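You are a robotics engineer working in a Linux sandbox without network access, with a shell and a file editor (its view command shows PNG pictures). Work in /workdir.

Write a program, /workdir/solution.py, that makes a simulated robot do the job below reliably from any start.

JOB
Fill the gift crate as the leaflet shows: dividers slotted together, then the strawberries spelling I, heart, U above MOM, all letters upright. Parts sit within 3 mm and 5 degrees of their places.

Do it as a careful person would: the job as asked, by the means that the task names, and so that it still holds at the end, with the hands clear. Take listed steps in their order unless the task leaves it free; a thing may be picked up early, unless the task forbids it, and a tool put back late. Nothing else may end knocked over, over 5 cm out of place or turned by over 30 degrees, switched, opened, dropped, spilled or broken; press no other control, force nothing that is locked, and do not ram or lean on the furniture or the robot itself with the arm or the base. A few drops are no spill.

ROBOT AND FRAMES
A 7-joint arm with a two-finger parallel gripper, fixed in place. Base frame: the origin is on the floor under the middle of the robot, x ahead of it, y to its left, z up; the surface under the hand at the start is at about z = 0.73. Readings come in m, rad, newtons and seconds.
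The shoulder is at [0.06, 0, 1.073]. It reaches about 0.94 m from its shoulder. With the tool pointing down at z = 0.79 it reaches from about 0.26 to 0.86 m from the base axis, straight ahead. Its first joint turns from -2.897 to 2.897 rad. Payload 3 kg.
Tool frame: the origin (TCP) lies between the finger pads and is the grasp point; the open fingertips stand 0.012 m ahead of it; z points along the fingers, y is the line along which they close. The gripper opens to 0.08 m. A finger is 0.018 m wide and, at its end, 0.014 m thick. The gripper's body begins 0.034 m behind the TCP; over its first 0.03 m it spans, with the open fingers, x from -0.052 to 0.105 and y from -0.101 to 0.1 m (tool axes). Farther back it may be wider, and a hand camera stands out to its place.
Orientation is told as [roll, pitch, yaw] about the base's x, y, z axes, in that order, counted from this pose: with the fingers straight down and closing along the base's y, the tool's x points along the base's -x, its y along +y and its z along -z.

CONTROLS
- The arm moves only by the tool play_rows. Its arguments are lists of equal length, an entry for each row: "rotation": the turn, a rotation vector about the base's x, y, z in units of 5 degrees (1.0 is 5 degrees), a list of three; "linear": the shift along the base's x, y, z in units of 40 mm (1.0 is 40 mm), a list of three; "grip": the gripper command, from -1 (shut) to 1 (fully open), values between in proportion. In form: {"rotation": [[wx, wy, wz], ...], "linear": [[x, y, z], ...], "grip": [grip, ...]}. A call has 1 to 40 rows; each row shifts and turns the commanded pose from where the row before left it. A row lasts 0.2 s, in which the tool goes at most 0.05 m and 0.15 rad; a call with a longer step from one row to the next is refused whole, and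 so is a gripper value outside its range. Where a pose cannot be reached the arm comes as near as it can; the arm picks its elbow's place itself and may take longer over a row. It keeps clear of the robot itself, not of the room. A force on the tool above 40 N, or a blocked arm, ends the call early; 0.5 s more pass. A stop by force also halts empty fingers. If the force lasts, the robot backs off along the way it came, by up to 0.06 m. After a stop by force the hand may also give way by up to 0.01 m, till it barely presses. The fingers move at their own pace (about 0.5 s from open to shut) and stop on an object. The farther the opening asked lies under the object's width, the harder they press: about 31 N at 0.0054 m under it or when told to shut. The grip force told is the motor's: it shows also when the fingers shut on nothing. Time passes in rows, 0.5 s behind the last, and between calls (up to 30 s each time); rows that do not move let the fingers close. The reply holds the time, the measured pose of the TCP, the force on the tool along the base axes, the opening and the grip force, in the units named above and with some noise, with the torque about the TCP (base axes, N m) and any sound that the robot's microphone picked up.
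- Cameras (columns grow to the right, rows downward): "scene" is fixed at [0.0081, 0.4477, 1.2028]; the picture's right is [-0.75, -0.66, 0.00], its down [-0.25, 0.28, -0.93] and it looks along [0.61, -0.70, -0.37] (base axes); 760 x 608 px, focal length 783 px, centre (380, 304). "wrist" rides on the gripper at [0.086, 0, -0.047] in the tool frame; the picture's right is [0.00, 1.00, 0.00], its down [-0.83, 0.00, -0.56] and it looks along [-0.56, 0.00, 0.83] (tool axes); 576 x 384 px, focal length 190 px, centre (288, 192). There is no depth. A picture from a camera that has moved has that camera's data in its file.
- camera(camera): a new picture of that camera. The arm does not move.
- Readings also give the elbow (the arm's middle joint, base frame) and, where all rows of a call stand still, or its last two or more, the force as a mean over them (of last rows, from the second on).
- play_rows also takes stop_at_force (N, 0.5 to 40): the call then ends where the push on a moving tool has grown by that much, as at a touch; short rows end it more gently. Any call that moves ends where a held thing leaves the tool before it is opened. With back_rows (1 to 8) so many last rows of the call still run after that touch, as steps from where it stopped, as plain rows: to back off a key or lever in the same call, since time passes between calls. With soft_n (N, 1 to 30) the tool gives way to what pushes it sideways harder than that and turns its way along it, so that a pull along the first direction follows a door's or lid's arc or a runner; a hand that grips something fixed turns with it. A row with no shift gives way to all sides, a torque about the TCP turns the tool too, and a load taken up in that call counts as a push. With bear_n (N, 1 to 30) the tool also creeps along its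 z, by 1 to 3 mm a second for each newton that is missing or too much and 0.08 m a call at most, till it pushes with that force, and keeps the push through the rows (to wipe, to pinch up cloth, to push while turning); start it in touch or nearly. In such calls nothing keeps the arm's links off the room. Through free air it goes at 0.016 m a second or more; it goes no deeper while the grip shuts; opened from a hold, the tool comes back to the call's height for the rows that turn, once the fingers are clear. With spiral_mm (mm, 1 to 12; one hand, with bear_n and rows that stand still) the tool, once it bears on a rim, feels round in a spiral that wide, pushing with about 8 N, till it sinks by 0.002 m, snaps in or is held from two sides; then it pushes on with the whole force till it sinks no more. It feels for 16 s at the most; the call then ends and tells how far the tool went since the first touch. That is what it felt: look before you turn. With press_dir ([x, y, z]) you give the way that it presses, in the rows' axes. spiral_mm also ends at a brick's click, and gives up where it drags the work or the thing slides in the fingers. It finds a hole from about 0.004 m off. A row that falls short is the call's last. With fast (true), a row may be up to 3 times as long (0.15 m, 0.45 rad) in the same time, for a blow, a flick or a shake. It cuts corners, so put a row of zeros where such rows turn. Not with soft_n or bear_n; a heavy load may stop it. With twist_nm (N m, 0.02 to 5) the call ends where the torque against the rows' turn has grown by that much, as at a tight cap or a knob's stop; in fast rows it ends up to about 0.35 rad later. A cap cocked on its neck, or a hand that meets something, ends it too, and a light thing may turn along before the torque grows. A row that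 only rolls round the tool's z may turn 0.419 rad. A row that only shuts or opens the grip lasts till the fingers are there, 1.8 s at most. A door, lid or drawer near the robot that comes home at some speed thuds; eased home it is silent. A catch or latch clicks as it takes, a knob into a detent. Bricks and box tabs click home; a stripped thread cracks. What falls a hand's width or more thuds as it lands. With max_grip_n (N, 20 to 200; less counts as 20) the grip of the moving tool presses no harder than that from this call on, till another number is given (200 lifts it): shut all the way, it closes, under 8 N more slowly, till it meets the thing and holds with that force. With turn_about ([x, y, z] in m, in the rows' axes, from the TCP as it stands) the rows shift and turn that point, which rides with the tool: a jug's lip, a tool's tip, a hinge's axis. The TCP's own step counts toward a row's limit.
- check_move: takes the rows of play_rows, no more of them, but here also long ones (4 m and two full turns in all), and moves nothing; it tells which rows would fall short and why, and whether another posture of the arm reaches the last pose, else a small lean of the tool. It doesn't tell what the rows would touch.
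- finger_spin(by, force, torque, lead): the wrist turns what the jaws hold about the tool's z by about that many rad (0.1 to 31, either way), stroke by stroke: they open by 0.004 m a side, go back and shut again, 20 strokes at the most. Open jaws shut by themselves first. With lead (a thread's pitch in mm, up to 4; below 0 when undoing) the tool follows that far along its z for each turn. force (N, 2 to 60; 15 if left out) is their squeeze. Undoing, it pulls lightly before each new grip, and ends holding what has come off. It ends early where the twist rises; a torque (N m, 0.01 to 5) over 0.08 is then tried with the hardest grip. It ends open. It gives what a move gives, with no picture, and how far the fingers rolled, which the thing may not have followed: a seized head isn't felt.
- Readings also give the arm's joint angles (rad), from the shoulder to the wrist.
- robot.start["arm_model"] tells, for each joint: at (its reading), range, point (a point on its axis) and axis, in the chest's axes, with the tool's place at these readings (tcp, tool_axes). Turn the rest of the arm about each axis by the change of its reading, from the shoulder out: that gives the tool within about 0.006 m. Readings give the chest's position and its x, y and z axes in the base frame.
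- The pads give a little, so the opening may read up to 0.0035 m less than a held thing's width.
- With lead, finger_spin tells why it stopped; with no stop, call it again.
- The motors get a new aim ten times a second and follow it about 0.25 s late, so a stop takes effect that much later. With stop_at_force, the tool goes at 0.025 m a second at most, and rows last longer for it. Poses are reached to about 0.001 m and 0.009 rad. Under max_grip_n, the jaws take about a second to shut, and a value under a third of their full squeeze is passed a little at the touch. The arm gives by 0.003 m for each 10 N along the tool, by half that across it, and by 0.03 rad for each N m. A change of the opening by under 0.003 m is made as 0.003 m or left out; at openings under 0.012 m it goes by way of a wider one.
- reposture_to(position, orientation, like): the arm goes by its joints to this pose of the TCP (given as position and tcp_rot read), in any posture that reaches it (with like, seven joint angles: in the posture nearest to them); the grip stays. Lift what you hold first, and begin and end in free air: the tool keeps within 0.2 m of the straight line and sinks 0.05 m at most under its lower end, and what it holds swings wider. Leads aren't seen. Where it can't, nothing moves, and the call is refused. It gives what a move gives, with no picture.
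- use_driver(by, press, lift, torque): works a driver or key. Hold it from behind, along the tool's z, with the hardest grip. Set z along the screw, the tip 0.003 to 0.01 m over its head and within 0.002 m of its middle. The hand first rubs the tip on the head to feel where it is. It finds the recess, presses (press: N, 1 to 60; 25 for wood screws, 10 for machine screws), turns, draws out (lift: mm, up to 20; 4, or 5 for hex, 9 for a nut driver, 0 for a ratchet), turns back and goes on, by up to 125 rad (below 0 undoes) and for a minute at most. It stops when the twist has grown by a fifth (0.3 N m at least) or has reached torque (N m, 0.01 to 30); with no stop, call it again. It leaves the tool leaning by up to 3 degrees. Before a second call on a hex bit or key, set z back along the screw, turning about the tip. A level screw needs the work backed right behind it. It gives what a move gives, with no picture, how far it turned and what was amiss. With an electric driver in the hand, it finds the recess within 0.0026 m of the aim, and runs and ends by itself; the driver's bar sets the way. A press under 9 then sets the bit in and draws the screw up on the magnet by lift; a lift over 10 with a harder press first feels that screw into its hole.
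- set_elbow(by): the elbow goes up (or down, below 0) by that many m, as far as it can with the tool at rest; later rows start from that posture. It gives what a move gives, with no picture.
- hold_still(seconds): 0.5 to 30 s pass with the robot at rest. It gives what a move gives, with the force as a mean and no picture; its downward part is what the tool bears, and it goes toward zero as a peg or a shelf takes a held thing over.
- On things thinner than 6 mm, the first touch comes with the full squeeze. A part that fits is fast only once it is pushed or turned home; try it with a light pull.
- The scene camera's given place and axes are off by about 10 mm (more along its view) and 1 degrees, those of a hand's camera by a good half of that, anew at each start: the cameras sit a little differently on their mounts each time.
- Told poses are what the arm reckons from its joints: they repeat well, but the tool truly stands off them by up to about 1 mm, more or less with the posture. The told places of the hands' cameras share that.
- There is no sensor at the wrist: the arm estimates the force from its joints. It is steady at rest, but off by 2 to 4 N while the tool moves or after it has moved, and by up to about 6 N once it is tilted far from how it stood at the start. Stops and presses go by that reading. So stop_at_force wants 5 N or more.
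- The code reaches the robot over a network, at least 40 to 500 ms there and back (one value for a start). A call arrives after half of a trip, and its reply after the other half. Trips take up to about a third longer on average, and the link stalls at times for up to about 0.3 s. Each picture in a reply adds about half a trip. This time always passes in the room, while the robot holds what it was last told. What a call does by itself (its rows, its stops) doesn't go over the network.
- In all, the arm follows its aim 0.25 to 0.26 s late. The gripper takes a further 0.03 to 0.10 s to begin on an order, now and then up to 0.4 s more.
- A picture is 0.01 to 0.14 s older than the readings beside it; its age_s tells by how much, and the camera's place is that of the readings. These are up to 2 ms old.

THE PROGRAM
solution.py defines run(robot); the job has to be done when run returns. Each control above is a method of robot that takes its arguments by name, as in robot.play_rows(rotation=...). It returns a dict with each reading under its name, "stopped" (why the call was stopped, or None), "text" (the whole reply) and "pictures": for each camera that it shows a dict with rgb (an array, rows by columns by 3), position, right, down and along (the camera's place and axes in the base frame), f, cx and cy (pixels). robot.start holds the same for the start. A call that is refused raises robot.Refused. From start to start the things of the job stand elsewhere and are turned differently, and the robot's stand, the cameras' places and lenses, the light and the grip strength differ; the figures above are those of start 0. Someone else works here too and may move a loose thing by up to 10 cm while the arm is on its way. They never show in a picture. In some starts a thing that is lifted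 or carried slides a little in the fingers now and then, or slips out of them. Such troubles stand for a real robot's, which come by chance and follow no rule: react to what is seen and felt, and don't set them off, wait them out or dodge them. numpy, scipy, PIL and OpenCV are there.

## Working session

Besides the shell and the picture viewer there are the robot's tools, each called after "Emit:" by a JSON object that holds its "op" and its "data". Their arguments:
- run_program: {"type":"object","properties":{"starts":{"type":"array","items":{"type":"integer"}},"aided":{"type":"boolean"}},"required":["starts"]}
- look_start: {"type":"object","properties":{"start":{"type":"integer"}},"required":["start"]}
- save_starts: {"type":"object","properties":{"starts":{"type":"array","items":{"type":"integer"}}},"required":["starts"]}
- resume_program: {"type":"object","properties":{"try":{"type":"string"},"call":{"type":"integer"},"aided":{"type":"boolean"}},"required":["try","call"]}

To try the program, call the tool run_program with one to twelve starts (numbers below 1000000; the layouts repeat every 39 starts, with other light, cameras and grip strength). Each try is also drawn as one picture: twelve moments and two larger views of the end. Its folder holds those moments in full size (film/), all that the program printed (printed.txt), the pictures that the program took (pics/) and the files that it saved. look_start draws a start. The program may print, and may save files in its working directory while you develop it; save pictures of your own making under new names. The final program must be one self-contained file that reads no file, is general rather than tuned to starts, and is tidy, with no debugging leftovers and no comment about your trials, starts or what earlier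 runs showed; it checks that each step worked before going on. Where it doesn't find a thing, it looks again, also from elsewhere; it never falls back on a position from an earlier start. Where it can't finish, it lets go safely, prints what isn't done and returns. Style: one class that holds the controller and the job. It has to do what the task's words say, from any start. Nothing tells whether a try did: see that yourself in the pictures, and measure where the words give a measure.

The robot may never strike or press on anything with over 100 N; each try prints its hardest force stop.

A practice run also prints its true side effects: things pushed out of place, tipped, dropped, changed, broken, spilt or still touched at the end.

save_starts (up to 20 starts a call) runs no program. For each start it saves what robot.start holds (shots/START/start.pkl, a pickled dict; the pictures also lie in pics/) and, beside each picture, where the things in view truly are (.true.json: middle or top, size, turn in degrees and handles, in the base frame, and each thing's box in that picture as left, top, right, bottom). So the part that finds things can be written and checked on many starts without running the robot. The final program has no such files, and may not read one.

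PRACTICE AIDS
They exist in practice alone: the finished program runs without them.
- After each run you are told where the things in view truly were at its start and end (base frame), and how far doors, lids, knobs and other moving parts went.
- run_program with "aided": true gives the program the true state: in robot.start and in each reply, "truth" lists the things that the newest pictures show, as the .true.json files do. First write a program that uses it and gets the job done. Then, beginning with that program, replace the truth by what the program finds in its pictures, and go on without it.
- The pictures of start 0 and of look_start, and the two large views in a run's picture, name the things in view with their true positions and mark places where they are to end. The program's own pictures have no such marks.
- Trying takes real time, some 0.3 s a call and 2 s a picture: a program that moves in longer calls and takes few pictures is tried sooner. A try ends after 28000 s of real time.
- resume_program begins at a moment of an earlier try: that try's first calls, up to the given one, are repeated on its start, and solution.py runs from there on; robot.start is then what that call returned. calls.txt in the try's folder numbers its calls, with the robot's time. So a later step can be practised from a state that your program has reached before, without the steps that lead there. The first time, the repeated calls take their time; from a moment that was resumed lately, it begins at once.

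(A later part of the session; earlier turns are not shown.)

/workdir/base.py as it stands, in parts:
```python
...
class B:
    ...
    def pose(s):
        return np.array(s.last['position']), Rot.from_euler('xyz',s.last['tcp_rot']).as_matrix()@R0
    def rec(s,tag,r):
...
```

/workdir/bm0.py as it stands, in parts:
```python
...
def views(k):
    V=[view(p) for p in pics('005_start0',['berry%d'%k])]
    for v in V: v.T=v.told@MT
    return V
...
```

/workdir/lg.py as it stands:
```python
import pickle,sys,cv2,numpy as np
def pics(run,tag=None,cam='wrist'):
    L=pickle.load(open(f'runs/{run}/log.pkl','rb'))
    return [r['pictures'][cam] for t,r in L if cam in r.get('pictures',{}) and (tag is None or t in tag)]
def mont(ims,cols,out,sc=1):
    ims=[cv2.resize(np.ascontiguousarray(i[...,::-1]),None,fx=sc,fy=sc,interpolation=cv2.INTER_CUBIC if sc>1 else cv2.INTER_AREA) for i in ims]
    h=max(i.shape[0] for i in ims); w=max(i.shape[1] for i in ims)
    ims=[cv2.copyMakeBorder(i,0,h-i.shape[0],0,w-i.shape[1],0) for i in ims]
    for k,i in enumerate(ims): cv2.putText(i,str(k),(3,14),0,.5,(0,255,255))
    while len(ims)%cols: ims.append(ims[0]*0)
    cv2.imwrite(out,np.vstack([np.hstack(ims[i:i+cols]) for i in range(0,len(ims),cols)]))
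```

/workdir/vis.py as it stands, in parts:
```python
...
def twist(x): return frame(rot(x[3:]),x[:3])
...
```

View /workdir/v/a.png

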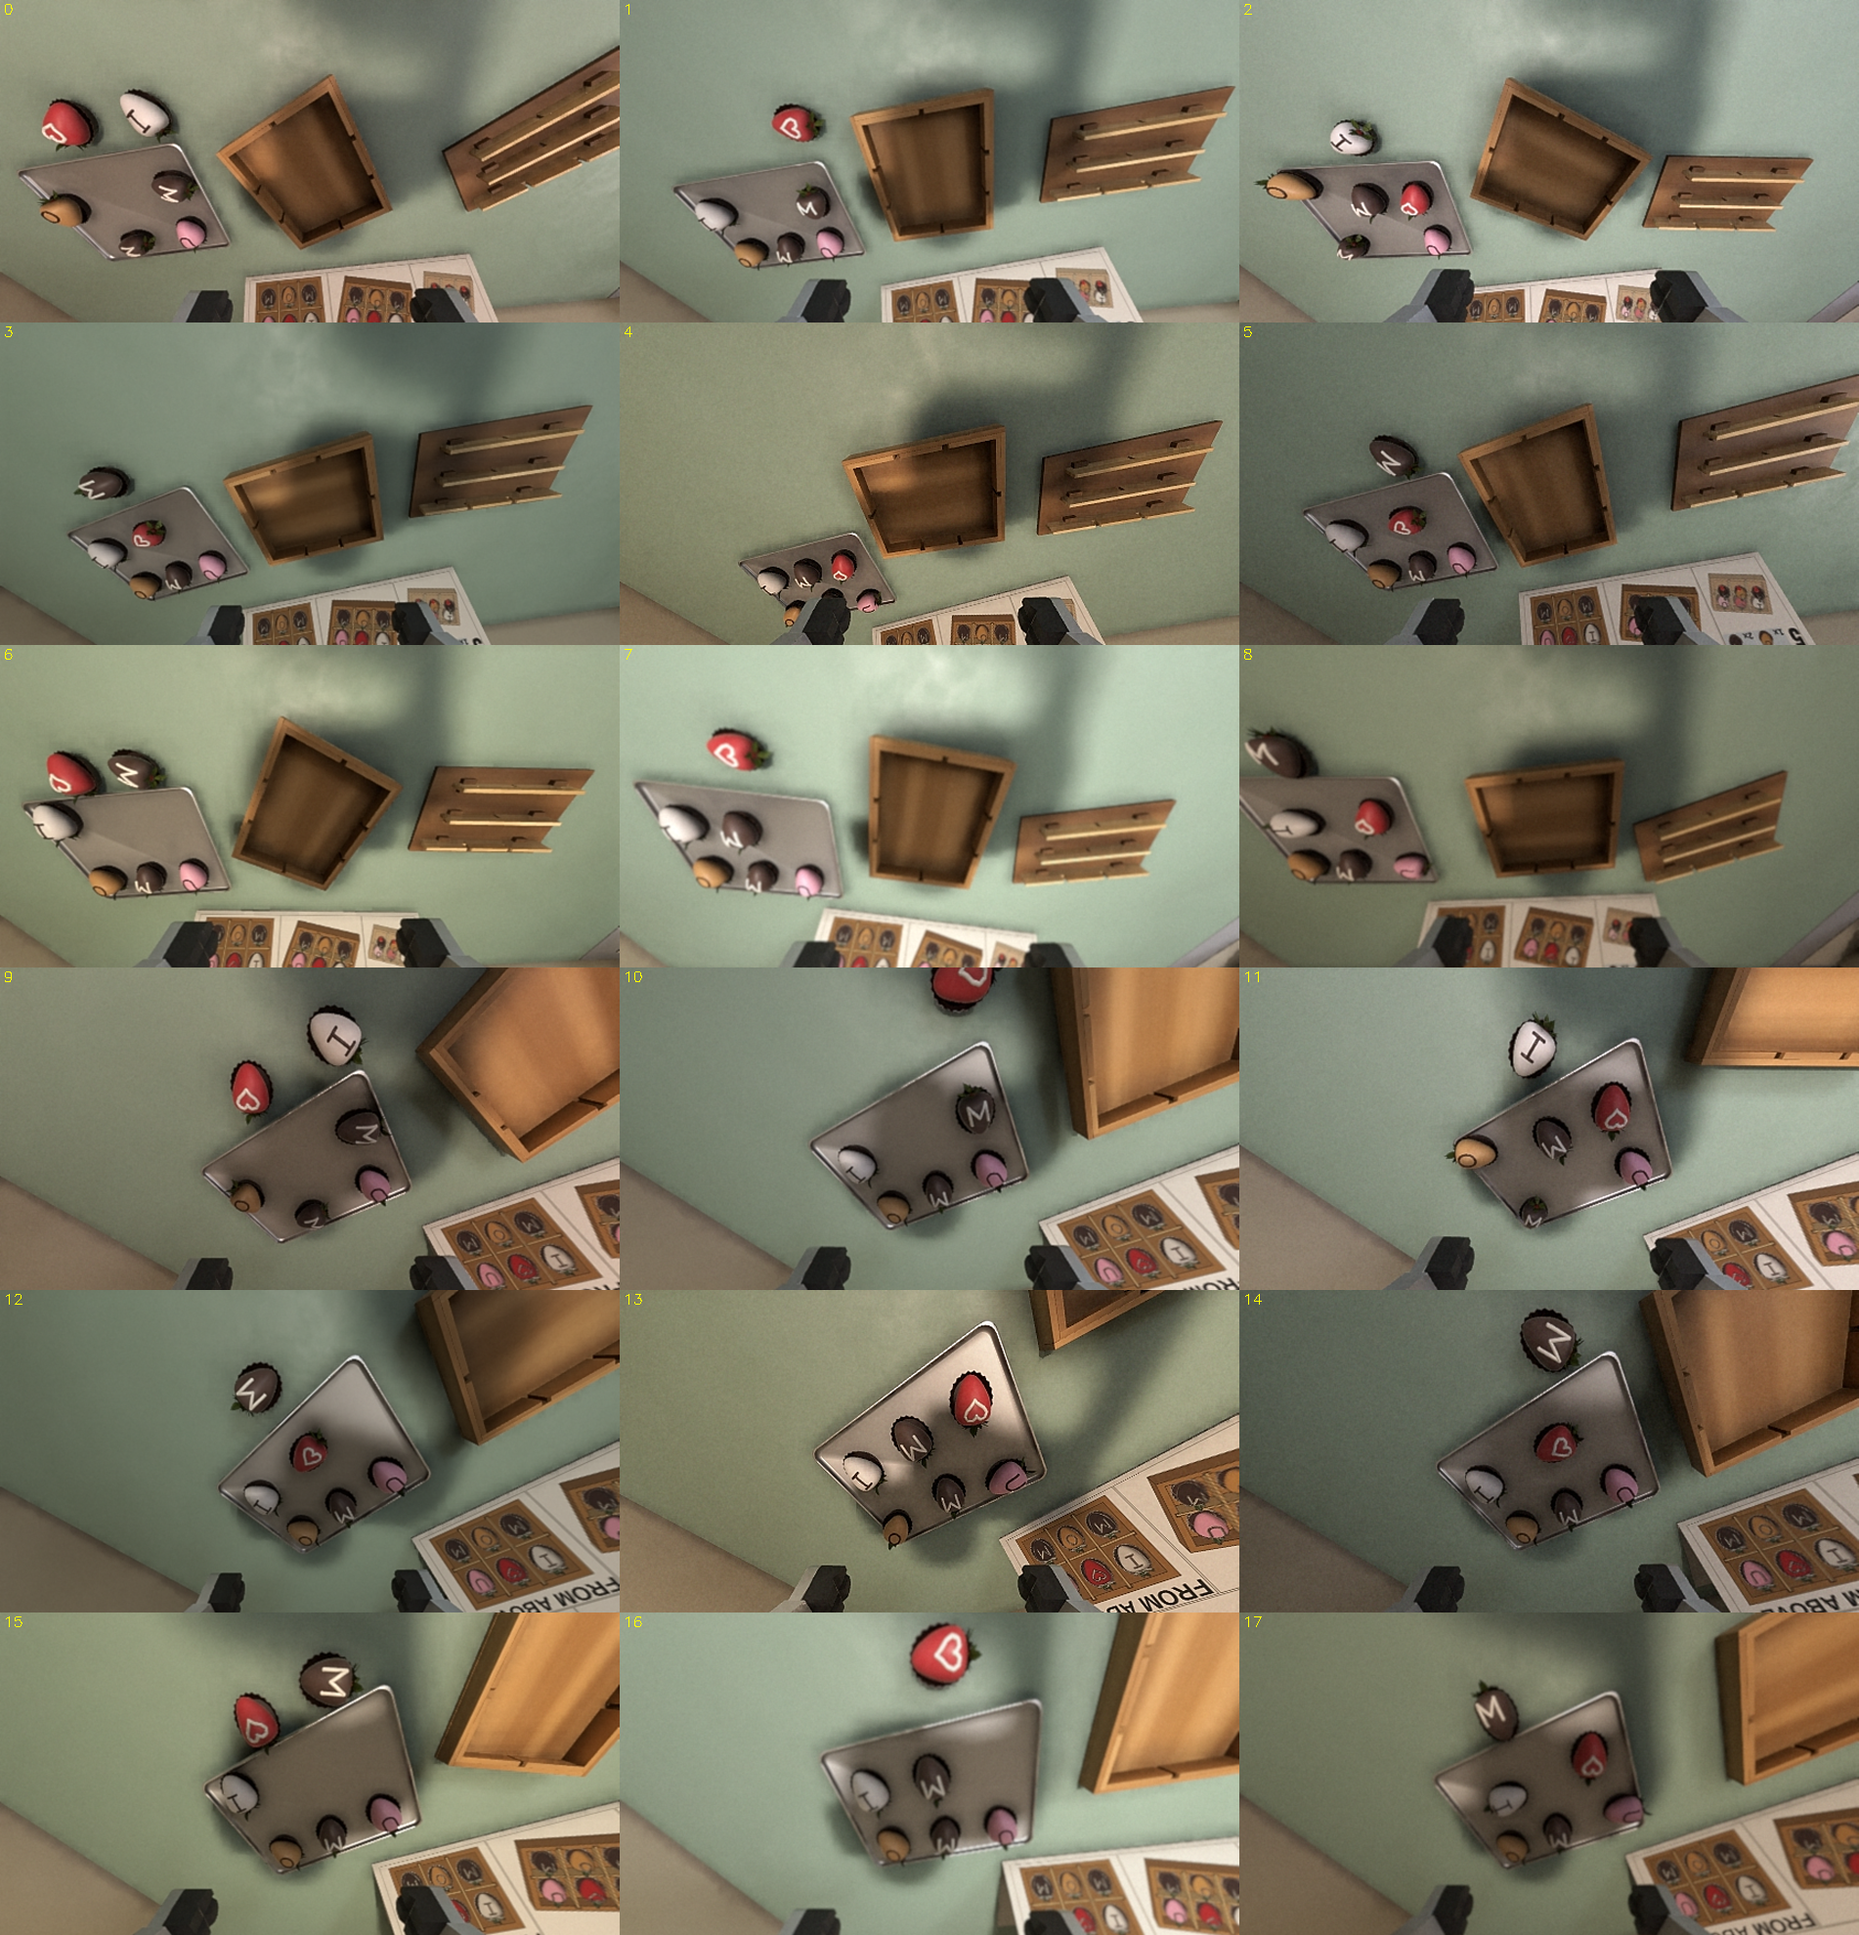

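```bash
cd /workdir; mkdir -p src; cat > src/a_geo.py <<'E'
"""Fills the gift crate: three dividers, then the berries I, heart, U above M, O, M.

Things are found by fitting models of their edges to the hand camera's pictures. Poses are
4 x 4 matrices in the base frame; a thing's origin is the middle of its underside.
"""
from itertools import product
from types import SimpleNamespace

import cv2
import numpy as np
from numpy.linalg import inv, norm
from scipy.interpolate import CubicSpline
from scipy.spatial.transform import Rotation

MM = 1e-3
DEG = np.pi / 180
TABLE_Z = 0.73
SHOULDER = np.array([0.06, 0.0, 1.073])
TOOL_DOWN = np.diag([-1.0, 1.0, -1.0])
FINGERTIP = 12 * MM

CRATE_HALF = np.array([92, 76]) * MM
CRATE_INNER = np.array([82, 66]) * MM
CRATE_HEIGHT = 30 * MM
CRATE_FLOOR = 6 * MM
SLOT_X = 28 * MM
DIVIDER_HEIGHT = 24 * MM
BERRY_AXIS = 19.5 * MM
BERRY_WIDEST = 8 * MM


# ---------------------------------------------------------------- geometry

def turn(x=0.0, y=0.0, z=0.0):
    return cv2.Rodrigues(np.array([x, y, z], float))[0]


def frame(rotation=None, position=(0, 0, 0)):
    pose = np.eye(4)
    pose[:3, 3] = position
    if rotation is not None:
        pose[:3, :3] = rotation
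    return pose


def level(x, y, z, yaw=0.0):
    return frame(turn(z=yaw), (x, y, z))


def raised(pose, by):
    return level(0, 0, by) @ pose


def from_twist(twist):
    return frame(turn(*twist[3:]), twist[:3])


def to_twist(pose):
    return np.r_[pose[:3, 3], Rotation.from_matrix(pose[:3, :3]).as_rotvec()]


def apply(pose, points):
    return np.asarray(points) @ pose[:3, :3].T + pose[:3, 3]


def unit(vectors):
    return vectors / np.maximum(norm(vectors, axis=-1, keepdims=True), 1e-12)


def wrap(angle):
    return (angle + np.pi) % (2 * np.pi) - np.pi


def yaw_of(pose):
    return np.arctan2(pose[1, 0] - pose[0, 1], pose[0, 0] + pose[1, 1])


def tilt_of(pose):
    return np.arccos(np.clip(pose[2, 2], -1, 1))


def apart(a, b):
    """Level distance between two poses."""
    return norm(a[:2, 3] - b[:2, 3])


def azimuth(point):
    return np.arctan2(point[1] - SHOULDER[1], point[0] - SHOULDER[0])


def box(x0, x1, y0, y1, z0, z1):
    return np.sort(np.array([[x0, y0, z0], [x1, y1, z1]]), axis=0)


def blocked(points, eye, boxes):
    """Which of the points have one of the boxes between them and the eye."""
    ray = eye - points
    ray = np.where(np.abs(ray) < 1e-9, 1e-9, ray)[:, None]
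    a = (boxes[:, 0] + 1e-4 - points[:, None]) / ray
    b = (boxes[:, 1] - 1e-4 - points[:, None]) / ray
    enter, leave = np.minimum(a, b).max(2), np.maximum(a, b).min(2)
    return ((enter < leave) & (leave > 0) & (enter < 1)).any(1)

E
cat > src/b_shapes.py <<'E'

# ---------------------------------------------------------------- shapes of the things

def along_lines(lines, step):
    """Points and their directions along straight lines given by their two ends."""
    points, directions = [], []
    for start, end, *own_step in lines:
        start, span = np.array(start, float), np.subtract(end, start)
        count = max(1, round(norm(span) / (own_step[0] if own_step else step)))
        points.append(start + np.outer((np.arange(count) + 0.5) / count, span))
        directions.append(np.tile(unit(span), (count, 1)))
    return np.vstack(points), np.vstack(directions)


def crate_shape():
    (x, y), (xi, yi), top, floor = CRATE_HALF, CRATE_INNER, CRATE_HEIGHT, CRATE_FLOOR
    mouth, slot = 6 * MM, 2.2 * MM
    lines = []
    for a, b in product((1, -1), repeat=2):
        for z in (0, top):
            lines += [((0, a * y, z), (b * x, a * y, z)), ((a * x, 0, z), (a * x, b * y, z))]
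        lines += [((0, a * yi, floor), (b * xi, a * yi, floor), 10 * MM),
                  ((a * xi, 0, floor), (a * xi, b * yi, floor), 10 * MM),
                  ((a * xi, b * mouth, top), (a * xi, b * yi, top)),
                  ((0, a * yi, top), (b * (SLOT_X - mouth), a * yi, top)),
                  ((b * (SLOT_X + mouth), a * yi, top), (b * xi, a * yi, top)),
                  ((a * x, b * y, 0), (a * x, b * y, top))]
        sides = [(a * xi, b * slot), (b * (SLOT_X - slot), a * yi), (b * (SLOT_X + slot), a * yi)]
        lines += [((u, v, floor + 3 * MM), (u, v, top - 5 * MM)) for u, v in sides]
    points, directions = along_lines(lines, 5 * MM)
    walls = [box(-x, x, a * yi, a * y, 0, top) for a in (1, -1)]
    walls += [box(a * xi, a * x, -y, y, 0, top) for a in (1, -1)]
    return SimpleNamespace(name="crate", points=points, directions=directions, body=None,
                           boxes=np.array(walls + [box(-x, x, -y, y, 0, floor)]))


def divider_shape(name, length, notches):
    x, y, top = length / 2, 2 * MM, DIVIDER_HEIGHT
    cuts = [-x] + [notch + side * 5 * MM for notch in notches for side in (-1, 1)] + [x]
    lines = []
    for a in (1, -1):
        lines += [((u, a * y, top), (v, a * y, top)) for u, v in zip(cuts[::2], cuts[1::2])]
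        lines += [((-x, a * y, 0), (x, a * y, 0), 8 * MM),
                  ((a * x, -0.6 * y, top), (a * x, 0.6 * y, top), 0.3 * MM)]
        lines += [((a * x, b * y, 4 * MM), (a * x, b * y, top), 3 * MM) for b in (1, -1)]
    points, directions = along_lines(lines, 4 * MM)
    return SimpleNamespace(name=name, points=points, directions=directions, body=None,
                           length=length, boxes=np.array([box(-x, x, -y, y, 0, top)]))


def berry_shape(name, strokes, letter_sign, colour):
    """An egg that lies along y, leaves at +y, with a raised letter that is lighter (+1) or
    darker (-1) than its coat. Strokes are given in mm as seen from above."""
    angles = np.linspace(0, np.pi, 33)
    radii = np.array([0, 4.7, 9.1, 13.0, 16.1, 17.3, 16.1, 10.9, 0]) * MM
    radius = CubicSpline(np.linspace(0, np.pi, 9), radii, bc_type="natural")(angles)
    along = -23.5 * MM + 43.5 * MM * (1 - np.cos(angles)) / 2
    around = np.linspace(0, 2 * np.pi, 40, endpoint=False)
    outward = np.stack([np.cos(around), 0 * around, np.sin(around)], -1)
    body = radius[:, None, None] * outward + np.c_[0 * along, along, 0 * along + BERRY_AXIS][:, None]
    normals = unit(outward - np.gradient(radius, along)[:, None, None] * np.array([0, 1, 0]))

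    def on_coat(flat):
        r = np.interp(flat[:, 1], along, radius) + 0.6 * MM
        return np.c_[flat, BERRY_AXIS + np.sqrt(r ** 2 - flat[:, 0] ** 2)]

    lines = [(a, b) for stroke in strokes for a, b in zip(stroke, stroke[1:])]
    flat, flat_directions = along_lines(np.array(lines) * MM, 1.2 * MM)
    points = on_coat(flat)
    body, normals = body.reshape(-1, 3), normals.reshape(-1, 3)
    to_letter = norm(body[:, None] - points, axis=2)
    bare = (to_letter.min(1) > 3 * MM) & (body[:, 2] > 17 * MM) & (np.abs(body[:, 1] + 2 * MM) < 19 * MM)
    return SimpleNamespace(
        name=name, points=points, directions=unit(on_coat(flat + 1e-4 * flat_directions) - points),
        normals=normals[to_letter.argmin(0)], letter_sign=letter_sign, colour=np.array(colour),
        body=body, coat=body[bare][::3], coat_normals=normals[bare][::3],
        boxes=np.array([box(-18, 18, -6, 21, 0, 32), box(-11, 11, -24, 27, 0, 38)]) * MM)


def mirrored(half):
    return [half, [(-x, y) for x, y in half]]


CRATE = crate_shape()
LONG = divider_shape("long divider", 172 * MM, (-SLOT_X, SLOT_X))
SHORT = divider_shape("short divider", 140 * MM, ())
BERRY_I = berry_shape("berry I", [[(0, -5), (0, 13.2)], [(-5.4, -5), (5.4, -5)],
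                                  [(-5.4, 13.2), (5.4, 13.2)]], -1, (0, 0))
BERRY_HEART = berry_shape("berry heart", mirrored(
    [(0, 8.3), (0.9, 10.6), (3.6, 12.8), (7.6, 12.0), (9.6, 8.2), (7.8, 3.4), (1.0, -3.2), (0, -5)]),
    1, (0, 0))
BERRY_U = berry_shape("berry U", mirrored(
    [(7.3, 13.2), (7.3, 1.0), (6.3, -2.0), (3.7, -4.2), (0, -5)]), -1, (0, 0))
BERRY_M = berry_shape("berry M", mirrored([(8.2, -6), (8.2, 13.3), (0, 0.3)]), 1, (0, 0))
BERRY_O = berry_shape("berry O", mirrored(
    [(7.3 * np.sin(a), 4.1 + 9.1 * np.cos(a)) for a in np.linspace(0, np.pi, 9)]), -1, (0, 0))

E
cat > src/c_vision.py <<'E'

# ---------------------------------------------------------------- pictures

def finger_boxes(opening, margin=0.0):
    """The fingers in the tool frame: the pads, and the wider parts behind them."""
    gap = opening / 2
    boxes = [box(-x, x, side * (gap + y0), side * (gap + y1), z0, z1) for side in (1, -1)
             for x, y0, y1, z0, z1 in np.array([(9, 0, 14, -10, 12), (11, 4, 22, -22, -6),
                                                (12, 2, 30, -50, -20)]) * MM]
    return np.array(boxes) + np.array([[-margin], [margin]])


def make_view(picture, mount=np.eye(4)):
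    """A picture with its camera; mount is the camera's true pose within its told one."""
    axes = np.array([picture[key] for key in ("right", "down", "along")], float).T
    told = frame(Rotation.from_matrix(axes).as_matrix(), picture["position"])
    image = np.asarray(picture["rgb"], np.float32)
    logs = np.log(cv2.GaussianBlur(image, (0, 0), 0.7) + 10)
    chroma = logs[..., ::2] - logs[..., 1:2]
    green = (chroma.max(2) < -0.01) & (logs[..., 1] > 4)
    table = np.median(logs[green], axis=0) if green.sum() > 500 else np.median(logs, axis=(0, 1))
    return SimpleNamespace(
        image=image, light=logs.mean(2) - table.mean(), chroma=chroma - (table[::2] - table[1]),
        told=told, pose=told @ mount, focal=float(picture["f"]), screens=[], slopes={},
        centre=np.array([picture["cx"], picture["cy"]]) - 0.5, size=np.array(image.shape[1::-1]))


def project(view, points):
    """Pixels of points given in the camera's frame."""
    return points[..., :2] / np.maximum(points[..., 2:], 1e-3) * view.focal + view.centre


def sample(image, pixels, how=cv2.INTER_LINEAR):
    grid = pixels.reshape(len(pixels), -1, 2).astype(np.float32)
    return cv2.remap(image, grid, None, how).reshape(pixels.shape[:-1] + image.shape[2:])


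def in_sight(view, pose, points):
    """Which of a thing's points are in the picture and behind none of the view's screens."""
    local = apply(inv(view.pose) @ pose, points)
    pixels = project(view, local)
    seen = (local[:, 2] > 0.02) & (pixels > 4).all(1) & (pixels < view.size - 5).all(1)
    for place, boxes in view.screens:
        back = inv(place)
        seen &= ~blocked(apply(back @ pose, points), (back @ view.pose)[:3, 3], boxes)
    return seen


def berry_edges(shape, camera):
    """The egg's outline and both flanks of the letter's strokes, as this camera sees them."""
    local = apply(camera, shape.body)
    hull = cv2.convexHull((local[:, :2] / local[:, 2:]).astype(np.float32), returnPoints=False)
    ring = shape.body[hull[:, 0]]
    ring = np.vstack([ring, ring[:1]])
    eye = inv(camera)[:3, 3]
    rays = unit(ring - eye)
    run = np.r_[0, np.cumsum(norm(np.diff(rays, axis=0), axis=1))]
    even = np.linspace(0, run[-1], 64, endpoint=False)
    outline = np.stack([np.interp(even, run, ring[:, k]) for k in range(3)], -1)
    ahead = unit(np.roll(outline, -1, 0) - np.roll(outline, 1, 0))
    bare = (outline[:, 2] > 10 * MM) & (outline[:, 1] < 18.5 * MM)
    sight = unit(shape.points - eye)
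    facing = (sight * shape.normals).sum(1) < -0.3
    stroke, direction = shape.points[facing], shape.directions[facing]
    aside = 1.2 * MM * unit(np.cross(direction, sight[facing]))
    points = np.vstack([outline[bare], stroke + aside, stroke - aside])
    directions = np.vstack([ahead[bare], direction, -direction])
    signs = np.r_[np.zeros(bare.sum()), np.full(2 * len(stroke), -shape.letter_sign)]
    free = norm(points[:, None] - shape.points, axis=2).min(1) > 1.1 * MM
    return points[free], directions[free], signs[free]


def visible_edges(view, shape, pose):
    """Edge points of a thing with their pixels, normals and the sign of the step in brightness
    along the normal (0 where either may be)."""
    camera = inv(view.pose) @ pose
    if shape.body is None:
        own = ~blocked(shape.points, inv(camera)[:3, 3], shape.boxes)
        points, directions, signs = shape.points[own], shape.directions[own], np.zeros(own.sum())
    else:
        points, directions, signs = berry_edges(shape, camera)
    pixels = project(view, apply(camera, points))
    ahead = project(view, apply(camera, points + MM * directions)) - pixels
    scale = view.focal * MM / np.maximum(apply(camera, points)[:, 2], 1e-3)
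    seen = in_sight(view, pose, points) & (norm(ahead, axis=1) > 0.15 * scale)
    return points[seen], pixels[seen], unit(ahead[seen, ::-1] * [1, -1]), signs[seen]


def match_edges(view, shape, pose, reach):
    """Looks for the picture's edges within reach (pixels) of the model's."""
    points, pixels, normals, signs = visible_edges(view, shape, pose)
    if not len(points):
        return SimpleNamespace(points=points, pixels=pixels, normals=normals, signs=signs,
                               offsets=signs, weights=signs)
    steps = np.arange(-reach - 1, reach + 1.01, 0.5)
    tangents = normals[:, ::-1] * [1, -1]
    grid = (pixels[:, None, None] + steps[:, None, None] * normals[:, None, None]
            + np.array([[-1], [0], [1]]) * tangents[:, None, None])
    colours = sample(view.image, grid, cv2.INTER_CUBIC).mean(2)
    change = colours[:, 2:] - colours[:, :-2]
    strength = np.where(signs[:, None] == 0, norm(change, axis=2), signs[:, None] * change.sum(2) / 1.7)
    before, here, after = strength[:, :-2], strength[:, 1:-1], strength[:, 2:]
    steps = steps[2:-2]
    merit = np.where((here > before) & (here >= after), here, 0) / (1 + (steps / (0.6 * reach)) ** 2)
    best = np.arange(len(points)), merit.argmax(1)
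    bend = np.minimum(before[best] - 2 * here[best] + after[best], -1e-6)
    offsets = steps[best[1]] + np.clip(0.25 * (before[best] - after[best]) / bend, -0.5, 0.5)
    weights = np.clip((here[best] - 4) / 8, 0, 1) * (merit[best] > 0)
    return SimpleNamespace(points=points, pixels=pixels + offsets[:, None] * normals,
                           normals=normals, signs=signs, offsets=offsets, weights=weights)


def edge_equations(view, match, camera, softness):
    """Misfits of matched edges, their robust weights, and how they change with a twist of the
    thing and with a twist of the camera."""
    local = apply(camera, match.points)
    misfit = ((project(view, local) - match.pixels) * match.normals).sum(1)
    pull = np.c_[match.normals, -(match.normals * local[:, :2]).sum(1) / local[:, 2]]
    pull *= view.focal / local[:, 2:]
    own = pull @ camera[:3, :3]
    weights = match.weights / (1 + (misfit / softness) ** 2)
    return misfit, weights, np.c_[own, np.cross(match.points, own)], -np.c_[pull, np.cross(local, pull)]


def fit(views, shape, pose, freedom, reaches=(4, 3, 2, 2), prior=None):
    """Refines a pose on the edges in the views. Freedom tells how far (mm, degrees, in the
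    thing's axes) it is expected to lie from the prior pose. The quality is the share of the
    model's edges that the pictures bear out."""
    prior = pose if prior is None else prior
    stiffness = np.diag(1 / (np.array(freedom) * [MM, MM, MM, DEG, DEG, DEG]) ** 2)
    for reach in reaches:
        matches = [match_edges(view, shape, pose, reach) for view in views]
        for _ in range(4):
            normal, drive = stiffness.copy(), -stiffness @ to_twist(inv(prior) @ pose)
            for view, match in zip(views, matches):
                misfit, weights, slope, _ = edge_equations(view, match, inv(view.pose) @ pose, reach / 4)
                normal += slope.T @ (slope * weights[:, None])
                drive -= slope.T @ (misfit * weights)
            pose = pose @ from_twist(np.linalg.solve(normal, drive))
    matches = [match_edges(view, shape, pose, 2) for view in views]
    good = np.concatenate([m.weights * (np.abs(m.offsets) < 0.9) for m in matches])
    letter = np.concatenate([m.signs != 0 for m in matches])
    return SimpleNamespace(shape=shape, pose=pose, matches=matches, count=len(good),
                           quality=good.sum() / max(len(good), 30),
                           letter=good[letter].sum() / max(letter.sum(), 10))


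def slope_images(view, blur):
    """Slopes of the brightness and of the colour, as a vector and as a tensor, kept below one."""
    if blur not in view.slopes:
        smooth = cv2.GaussianBlur(np.dstack([view.light, view.chroma]), (0, 0), blur)
        gx, gy = (cv2.Sobel(smooth, cv2.CV_32F, *order) * blur / 8 for order in ((1, 0), (0, 1)))
        xx, xy, yy = (gx * gx).sum(2), (gx * gy).sum(2), (gy * gy).sum(2)
        size = xx + yy + 0.04 ** 2
        view.slopes[blur] = (np.dstack([gx[..., 0], gy[..., 0]]) / np.sqrt(size)[..., None],
                             np.dstack([xx - yy, 2 * xy]) / size[..., None])
    return view.slopes[blur]


def search(view, shape, poses, radius, keep=1):
    """Shifts each pose over a level grid and returns those whose edges agree best."""
    distance = max((inv(view.pose) @ poses[0])[2, 3], 0.05)
    step = max(1.2 * distance / view.focal, radius / 12)
    vector, tensor = slope_images(view, 1.0 if step < 2 * distance / view.focal else 2.0)
    line = np.arange(-(radius // step), radius // step + 1) * step
    shifts = np.array([(x, y, 0) for x in line for y in line if np.hypot(x, y) <= radius])
    ranked = []
    for pose in poses:
        points, _, normals, signs = visible_edges(view, shape, pose)
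        if len(points) < 20:
            continue
        every = slice(None, None, 1 + len(points) // 150)
        points, (nx, ny), signs = points[every], normals[every].T, signs[every]
        pixels = project(view, apply(inv(view.pose) @ pose, points) + (shifts @ view.pose[:3, :3])[:, None])
        merit = (sample(tensor, pixels) * np.c_[nx * nx - ny * ny, 2 * nx * ny]).sum(2)
        if signs.any():
            merit = np.where(signs == 0, merit, signs * (sample(vector, pixels) * np.c_[nx, ny]).sum(2))
        merit = merit.sum(1) / (len(points) + 10)
        ranked.append((merit.max(), frame(None, shifts[merit.argmax()]) @ pose))
    return [pose for _, pose in sorted(ranked, key=lambda entry: -entry[0])[:keep]]


def from_above(view, image, z, step):
    """The image laid on the level plane at z within the arm's reach, and each cell's place."""
    x, y = np.meshgrid(np.arange(0.0, 1.05, step), np.arange(-0.95, 0.95, step), indexing="ij")
    places = np.dstack([x, y, 0 * x + z])
    local = apply(inv(view.pose), places)
    pixels = np.where(local[..., 2:] > 0.02, project(view, local), -9)
    return sample(image, pixels), places


def disc_mean(image, radius):
    x, y = np.mgrid[-int(radius):int(radius) + 1, -int(radius):int(radius) + 1]
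    disc = (np.hypot(x, y) <= radius).astype(np.float32)
    return cv2.filter2D(image, -1, disc / disc.sum())


def peaks(merit, places, least, spacing, count):
    """The places of the highest peaks that lie within the arm's reach."""
    merit = np.where(norm(places[..., :2] - SHOULDER[:2], axis=2) < 0.95, merit, 0)
    found = []
    while len(found) < count and merit.max() > least:
        found.append(places.reshape(-1, 3)[merit.argmax()])
        merit[norm(places - found[-1], axis=2) < spacing] = 0
    return found


def woodness(view):
    return np.clip((view.chroma[..., 0] - view.chroma[..., 1] - 0.3) / 0.25, 0, 1)


ON_TABLE = (30, 30, 2, 0.3, 0.3, 20)


def find_crate_near(view, pose, radius, yaws, freedom=ON_TABLE):
    starts = search(view, CRATE, [pose @ level(0, 0, 0, yaw) for yaw in yaws], radius, keep=3)
    fits = [fit([view], CRATE, start, freedom, (5, 3, 2, 2)) for start in starts]
    return max(fits, key=lambda found: found.quality, default=None)


def find_crate(view):
    wood, places = from_above(view, woodness(view), TABLE_Z + CRATE_HEIGHT / 2, 5 * MM)
    merit = disc_mean(wood, 14) - 0.5 * disc_mean(wood, 30)
    fits = [find_crate_near(view, level(x, y, TABLE_Z), 30 * MM, np.arange(0, 180, 4) * DEG,
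                            (30, 30, 8, 1, 1, 20)) for x, y, _ in peaks(merit, places, 0.3, 0.07, 5)]
    return max(filter(None, fits), key=lambda found: found.quality, default=None)


def solve_mount(views, matches, crate):
    """The camera's mount and the crate's pose that explain all views of the crate at once, with
    the worst view's misfit in pixels."""
    mount, start = np.eye(4), level(*crate[:2, 3], TABLE_Z, yaw_of(crate))
    stiffness = np.diag(1 / (np.array([6, 6, 6, 1, 1, 1, 50, 50, 0.3, 0.1, 0.1, 20])
                             * np.tile([MM, MM, MM, DEG, DEG, DEG], 2)) ** 2)
    for softness in (30, 10, 3, 1, 1, 0.5, 0.5, 0.5):
        normal, worst = stiffness.copy(), 0.0
        drive = -stiffness @ np.r_[to_twist(mount), to_twist(inv(start) @ crate)]
        for view, match in zip(views, matches):
            misfit, weights, own, camera = edge_equations(view, match, inv(view.told @ mount) @ crate, softness)
            slope = np.c_[camera, own]
            normal += slope.T @ (slope * weights[:, None])
            drive -= slope.T @ (misfit * weights)
            worst = max(worst, np.percentile(np.abs(misfit[match.weights > 0.5]), 70))
        step = np.linalg.solve(normal, drive)
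        mount, crate = mount @ from_twist(step[:6]), crate @ from_twist(step[6:])
    return mount, crate, worst

E
cat > dev.py <<'E'
import glob,pickle,json,time
for f in sorted(glob.glob('/workdir/src/[abc]_*.py')): exec(compile(open(f).read(),f,'exec'))
from lg import mont
np.set_printoptions(suppress=True,linewidth=200)
def load(run): return pickle.load(open(f'/workdir/runs/{run}/log.pkl','rb'))
def told(p): return make_view(p).told
def toolpose(r): return frame(Rotation.from_euler('xyz',r['tcp_rot']).as_matrix()@TOOL_DOWN,r['position'])
def wviews(L,tags,mount=np.eye(4),margin=6*MM):
    nominal=inv(toolpose(L[0][1]))@told(L[0][1]['pictures']['wrist']); out=[]; w=.08
    for t,r in L:
        w=r.get('grip_width',w)
        if t in tags and 'wrist' in r.get('pictures',{}):
            v=make_view(r['pictures']['wrist'],mount); v.tool=v.told@inv(nominal); v.screens=[(v.tool,finger_boxes(w,margin))]; v.truth=r.get('truth'); v.w=w; out.append(v)
    return out
def tpose(t):
    T=level(*t['centre'][:2],t['foot_top_z'][0],t['yaw']*DEG)
    return T@level(0,-MM,0) if 'straw' in t['name'] else T
def draw(v,items,sc=2):
    im=cv2.resize(np.clip(255*(v.image/255)**.8,0,255).astype(np.uint8),None,fx=sc,fy=sc,interpolation=cv2.INTER_CUBIC)
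    for shape,pose in items:
        m=match_edges(v,shape,pose,2)
        for q,n,o,w in zip(m.pixels,m.normals,m.offsets,m.weights):
            q=(q-o*n+.5)*sc-.5; cv2.circle(im,(int(q[0]*8),int(q[1]*8)),6,(0,255,0) if w>.5 and abs(o)<.9 else (255,0,255),-1,cv2.LINE_AA,3)
    return im
RUNS=['006_start%d'%i for i in (1,2,7,9,12,14,16,21,29,33)]
E
cat > t1.py <<'E'
from dev import *
for i in range(39):
    s=pickle.load(open(f'shots/{i}/start.pkl','rb')); T=[tpose(t) for t in json.load(open(f'shots/{i}/pics/000_scene.true.json'))['things'] if t['name']=='gift crate'][0]
    o=''
    for c in('scene','wrist'):
        t=time.time(); v=make_view(s['pictures'][c]); f=find_crate(v)
        o+=f' | {c} none' if f is None else f' | {c} q {f.quality:.2f} n {f.count} d {apart(f.pose,T)*1e3:.0f} yaw {wrap(2*(yaw_of(f.pose)-yaw_of(T)))/2/DEG:.1f} {time.time()-t:.1f}s'
    print(i,o)
E
python3 t1.py
```

```text
0  | scene q 0.78 n 362 d 22 yaw -0.6 1.1s | wrist q 0.96 n 367 d 10 yaw -0.2 1.0s
1  | scene q 0.95 n 363 d 26 yaw 0.5 1.3s | wrist q 0.93 n 366 d 4 yaw -0.3 1.0s
2  | scene q 0.75 n 362 d 53 yaw 89.9 1.6s | wrist q 0.96 n 253 d 8 yaw -0.2 1.3s
3  | scene q 0.76 n 362 d 22 yaw 1.9 1.6s | wrist q 0.94 n 365 d 9 yaw -0.9 1.1s
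4  | scene q 0.97 n 361 d 14 yaw 0.2 1.3s | wrist q 0.97 n 365 d 2 yaw 0.1 1.1s
5  | scene q 0.62 n 362 d 49 yaw -87.7 1.5s | wrist q 0.93 n 364 d 12 yaw 1.1 1.2s
6  | scene q 0.76 n 360 d 9 yaw 1.9 1.2s | wrist q 0.91 n 352 d 12 yaw 0.9 1.3s
7  | scene q 0.62 n 362 d 29 yaw -0.8 1.7s | wrist q 0.93 n 350 d 11 yaw 0.1 1.1s
8  | scene q 0.80 n 363 d 10 yaw -0.7 1.3s | wrist q 0.97 n 347 d 9 yaw -0.2 1.1s
9  | scene q 0.63 n 359 d 41 yaw -0.2 1.6s | wrist q 0.93 n 348 d 14 yaw 0.6 1.4s
10  | scene q 0.60 n 362 d 44 yaw 89.7 1.7s | wrist q 0.87 n 365 d 11 yaw 1.2 1.1s
11  | scene q 0.97 n 363 d 2 yaw -0.2 1.6s | wrist q 0.95 n 350 d 4 yaw 0.3 1.4s
12  | scene q 0.97 n 362 d 20 yaw 0.6 1.6s | wrist q 0.96 n 350 d 4 yaw 0.4 1.0s
13  | scene q 0.72 n 363 d 3 yaw -0.4 1.5s | wrist q 0.93 n 363 d 7 yaw -0.3 1.3s
14  | scene q 0.52 n 359 d 130 yaw -2.6 1.7s | wrist q 0.86 n 350 d 5 yaw 0.2 0.9s
15  | scene q 0.71 n 362 d 17 yaw 1.1 1.8s | wrist q 0.78 n 366 d 26 yaw -0.6 1.2s
16  | scene q 0.70 n 363 d 14 yaw 0.1 1.7s | wrist q 0.96 n 300 d 11 yaw 0.9 1.5s
17  | scene q 0.98 n 362 d 22 yaw 1.4 1.6s | wrist q 0.97 n 367 d 3 yaw -0.0 0.9s
18  | scene q 0.80 n 340 d 16 yaw 0.2 1.6s | wrist q 0.94 n 350 d 5 yaw 0.0 1.4s
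19  | scene q 0.83 n 361 d 5 yaw -1.4 1.7s | wrist q 0.99 n 366 d 4 yaw -0.1 1.1s
20  | scene q 0.67 n 362 d 38 yaw 1.1 1.6s | wrist q 0.75 n 348 d 19 yaw -0.9 1.5s
21  | scene q 0.65 n 359 d 25 yaw -89.3 1.7s | wrist q 0.87 n 350 d 2 yaw -0.6 1.1s
22  | scene q 0.54 n 359 d 127 yaw 0.0 1.4s | wrist q 0.94 n 365 d 3 yaw -0.6 1.0s
23  | scene q 0.45 n 359 d 34 yaw 1.2 1.3s | wrist q 0.95 n 367 d 6 yaw 0.2 1.1s
24  | scene q 0.67 n 363 d 26 yaw -0.3 1.5s | wrist q 0.93 n 367 d 4 yaw 0.4 1.6s
25  | scene q 0.70 n 360 d 8 yaw 0.4 1.8s | wrist q 0.72 n 365 d 5 yaw 1.9 0.9s
26  | scene q 0.62 n 362 d 21 yaw -0.3 1.5s | wrist q 0.92 n 367 d 6 yaw -0.0 1.4s
27  | scene q 0.55 n 359 d 41 yaw -88.8 1.6s | wrist q 0.96 n 365 d 9 yaw 0.4 1.3s
28  | scene q 0.83 n 360 d 22 yaw -1.9 1.6s | wrist q 0.94 n 366 d 4 yaw -0.1 1.4s
29  | scene q 0.69 n 362 d 15 yaw -0.2 1.9s | wrist q 0.90 n 346 d 5 yaw 0.4 1.7s
30  | scene q 0.98 n 362 d 2 yaw 0.0 1.7s | wrist q 0.94 n 348 d 8 yaw 0.2 1.3s
31  | scene q 0.71 n 365 d 16 yaw -0.6 1.8s | wrist q 0.81 n 346 d 4 yaw -0.1 1.3s
32  | scene q 0.98 n 364 d 16 yaw -0.3 1.9s | wrist q 0.86 n 352 d 3 yaw -0.7 1.3s
33  | scene q 0.97 n 362 d 19 yaw 0.9 1.8s | wrist q 0.98 n 364 d 7 yaw -0.6 1.2s
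34  | scene q 0.70 n 363 d 26 yaw -0.3 1.7s | wrist q 0.96 n 346 d 8 yaw -0.1 1.5s
35  | scene q 0.76 n 363 d 16 yaw 1.1 1.3s | wrist q 0.94 n 365 d 6 yaw 0.7 1.0s
36  | scene q 0.84 n 362 d 11 yaw -0.4 1.7s | wrist q 0.81 n 346 d 3 yaw 0.4 1.2s
37  | scene q 0.68 n 362 d 32 yaw 0.5 1.6s | wrist q 0.95 n 367 d 6 yaw 0.1 1.4s
38  | scene q 0.97 n 364 d 24 yaw 0.4 1.8s | wrist q 0.74 n 205 d 7 yaw 3.2 1.5s
```

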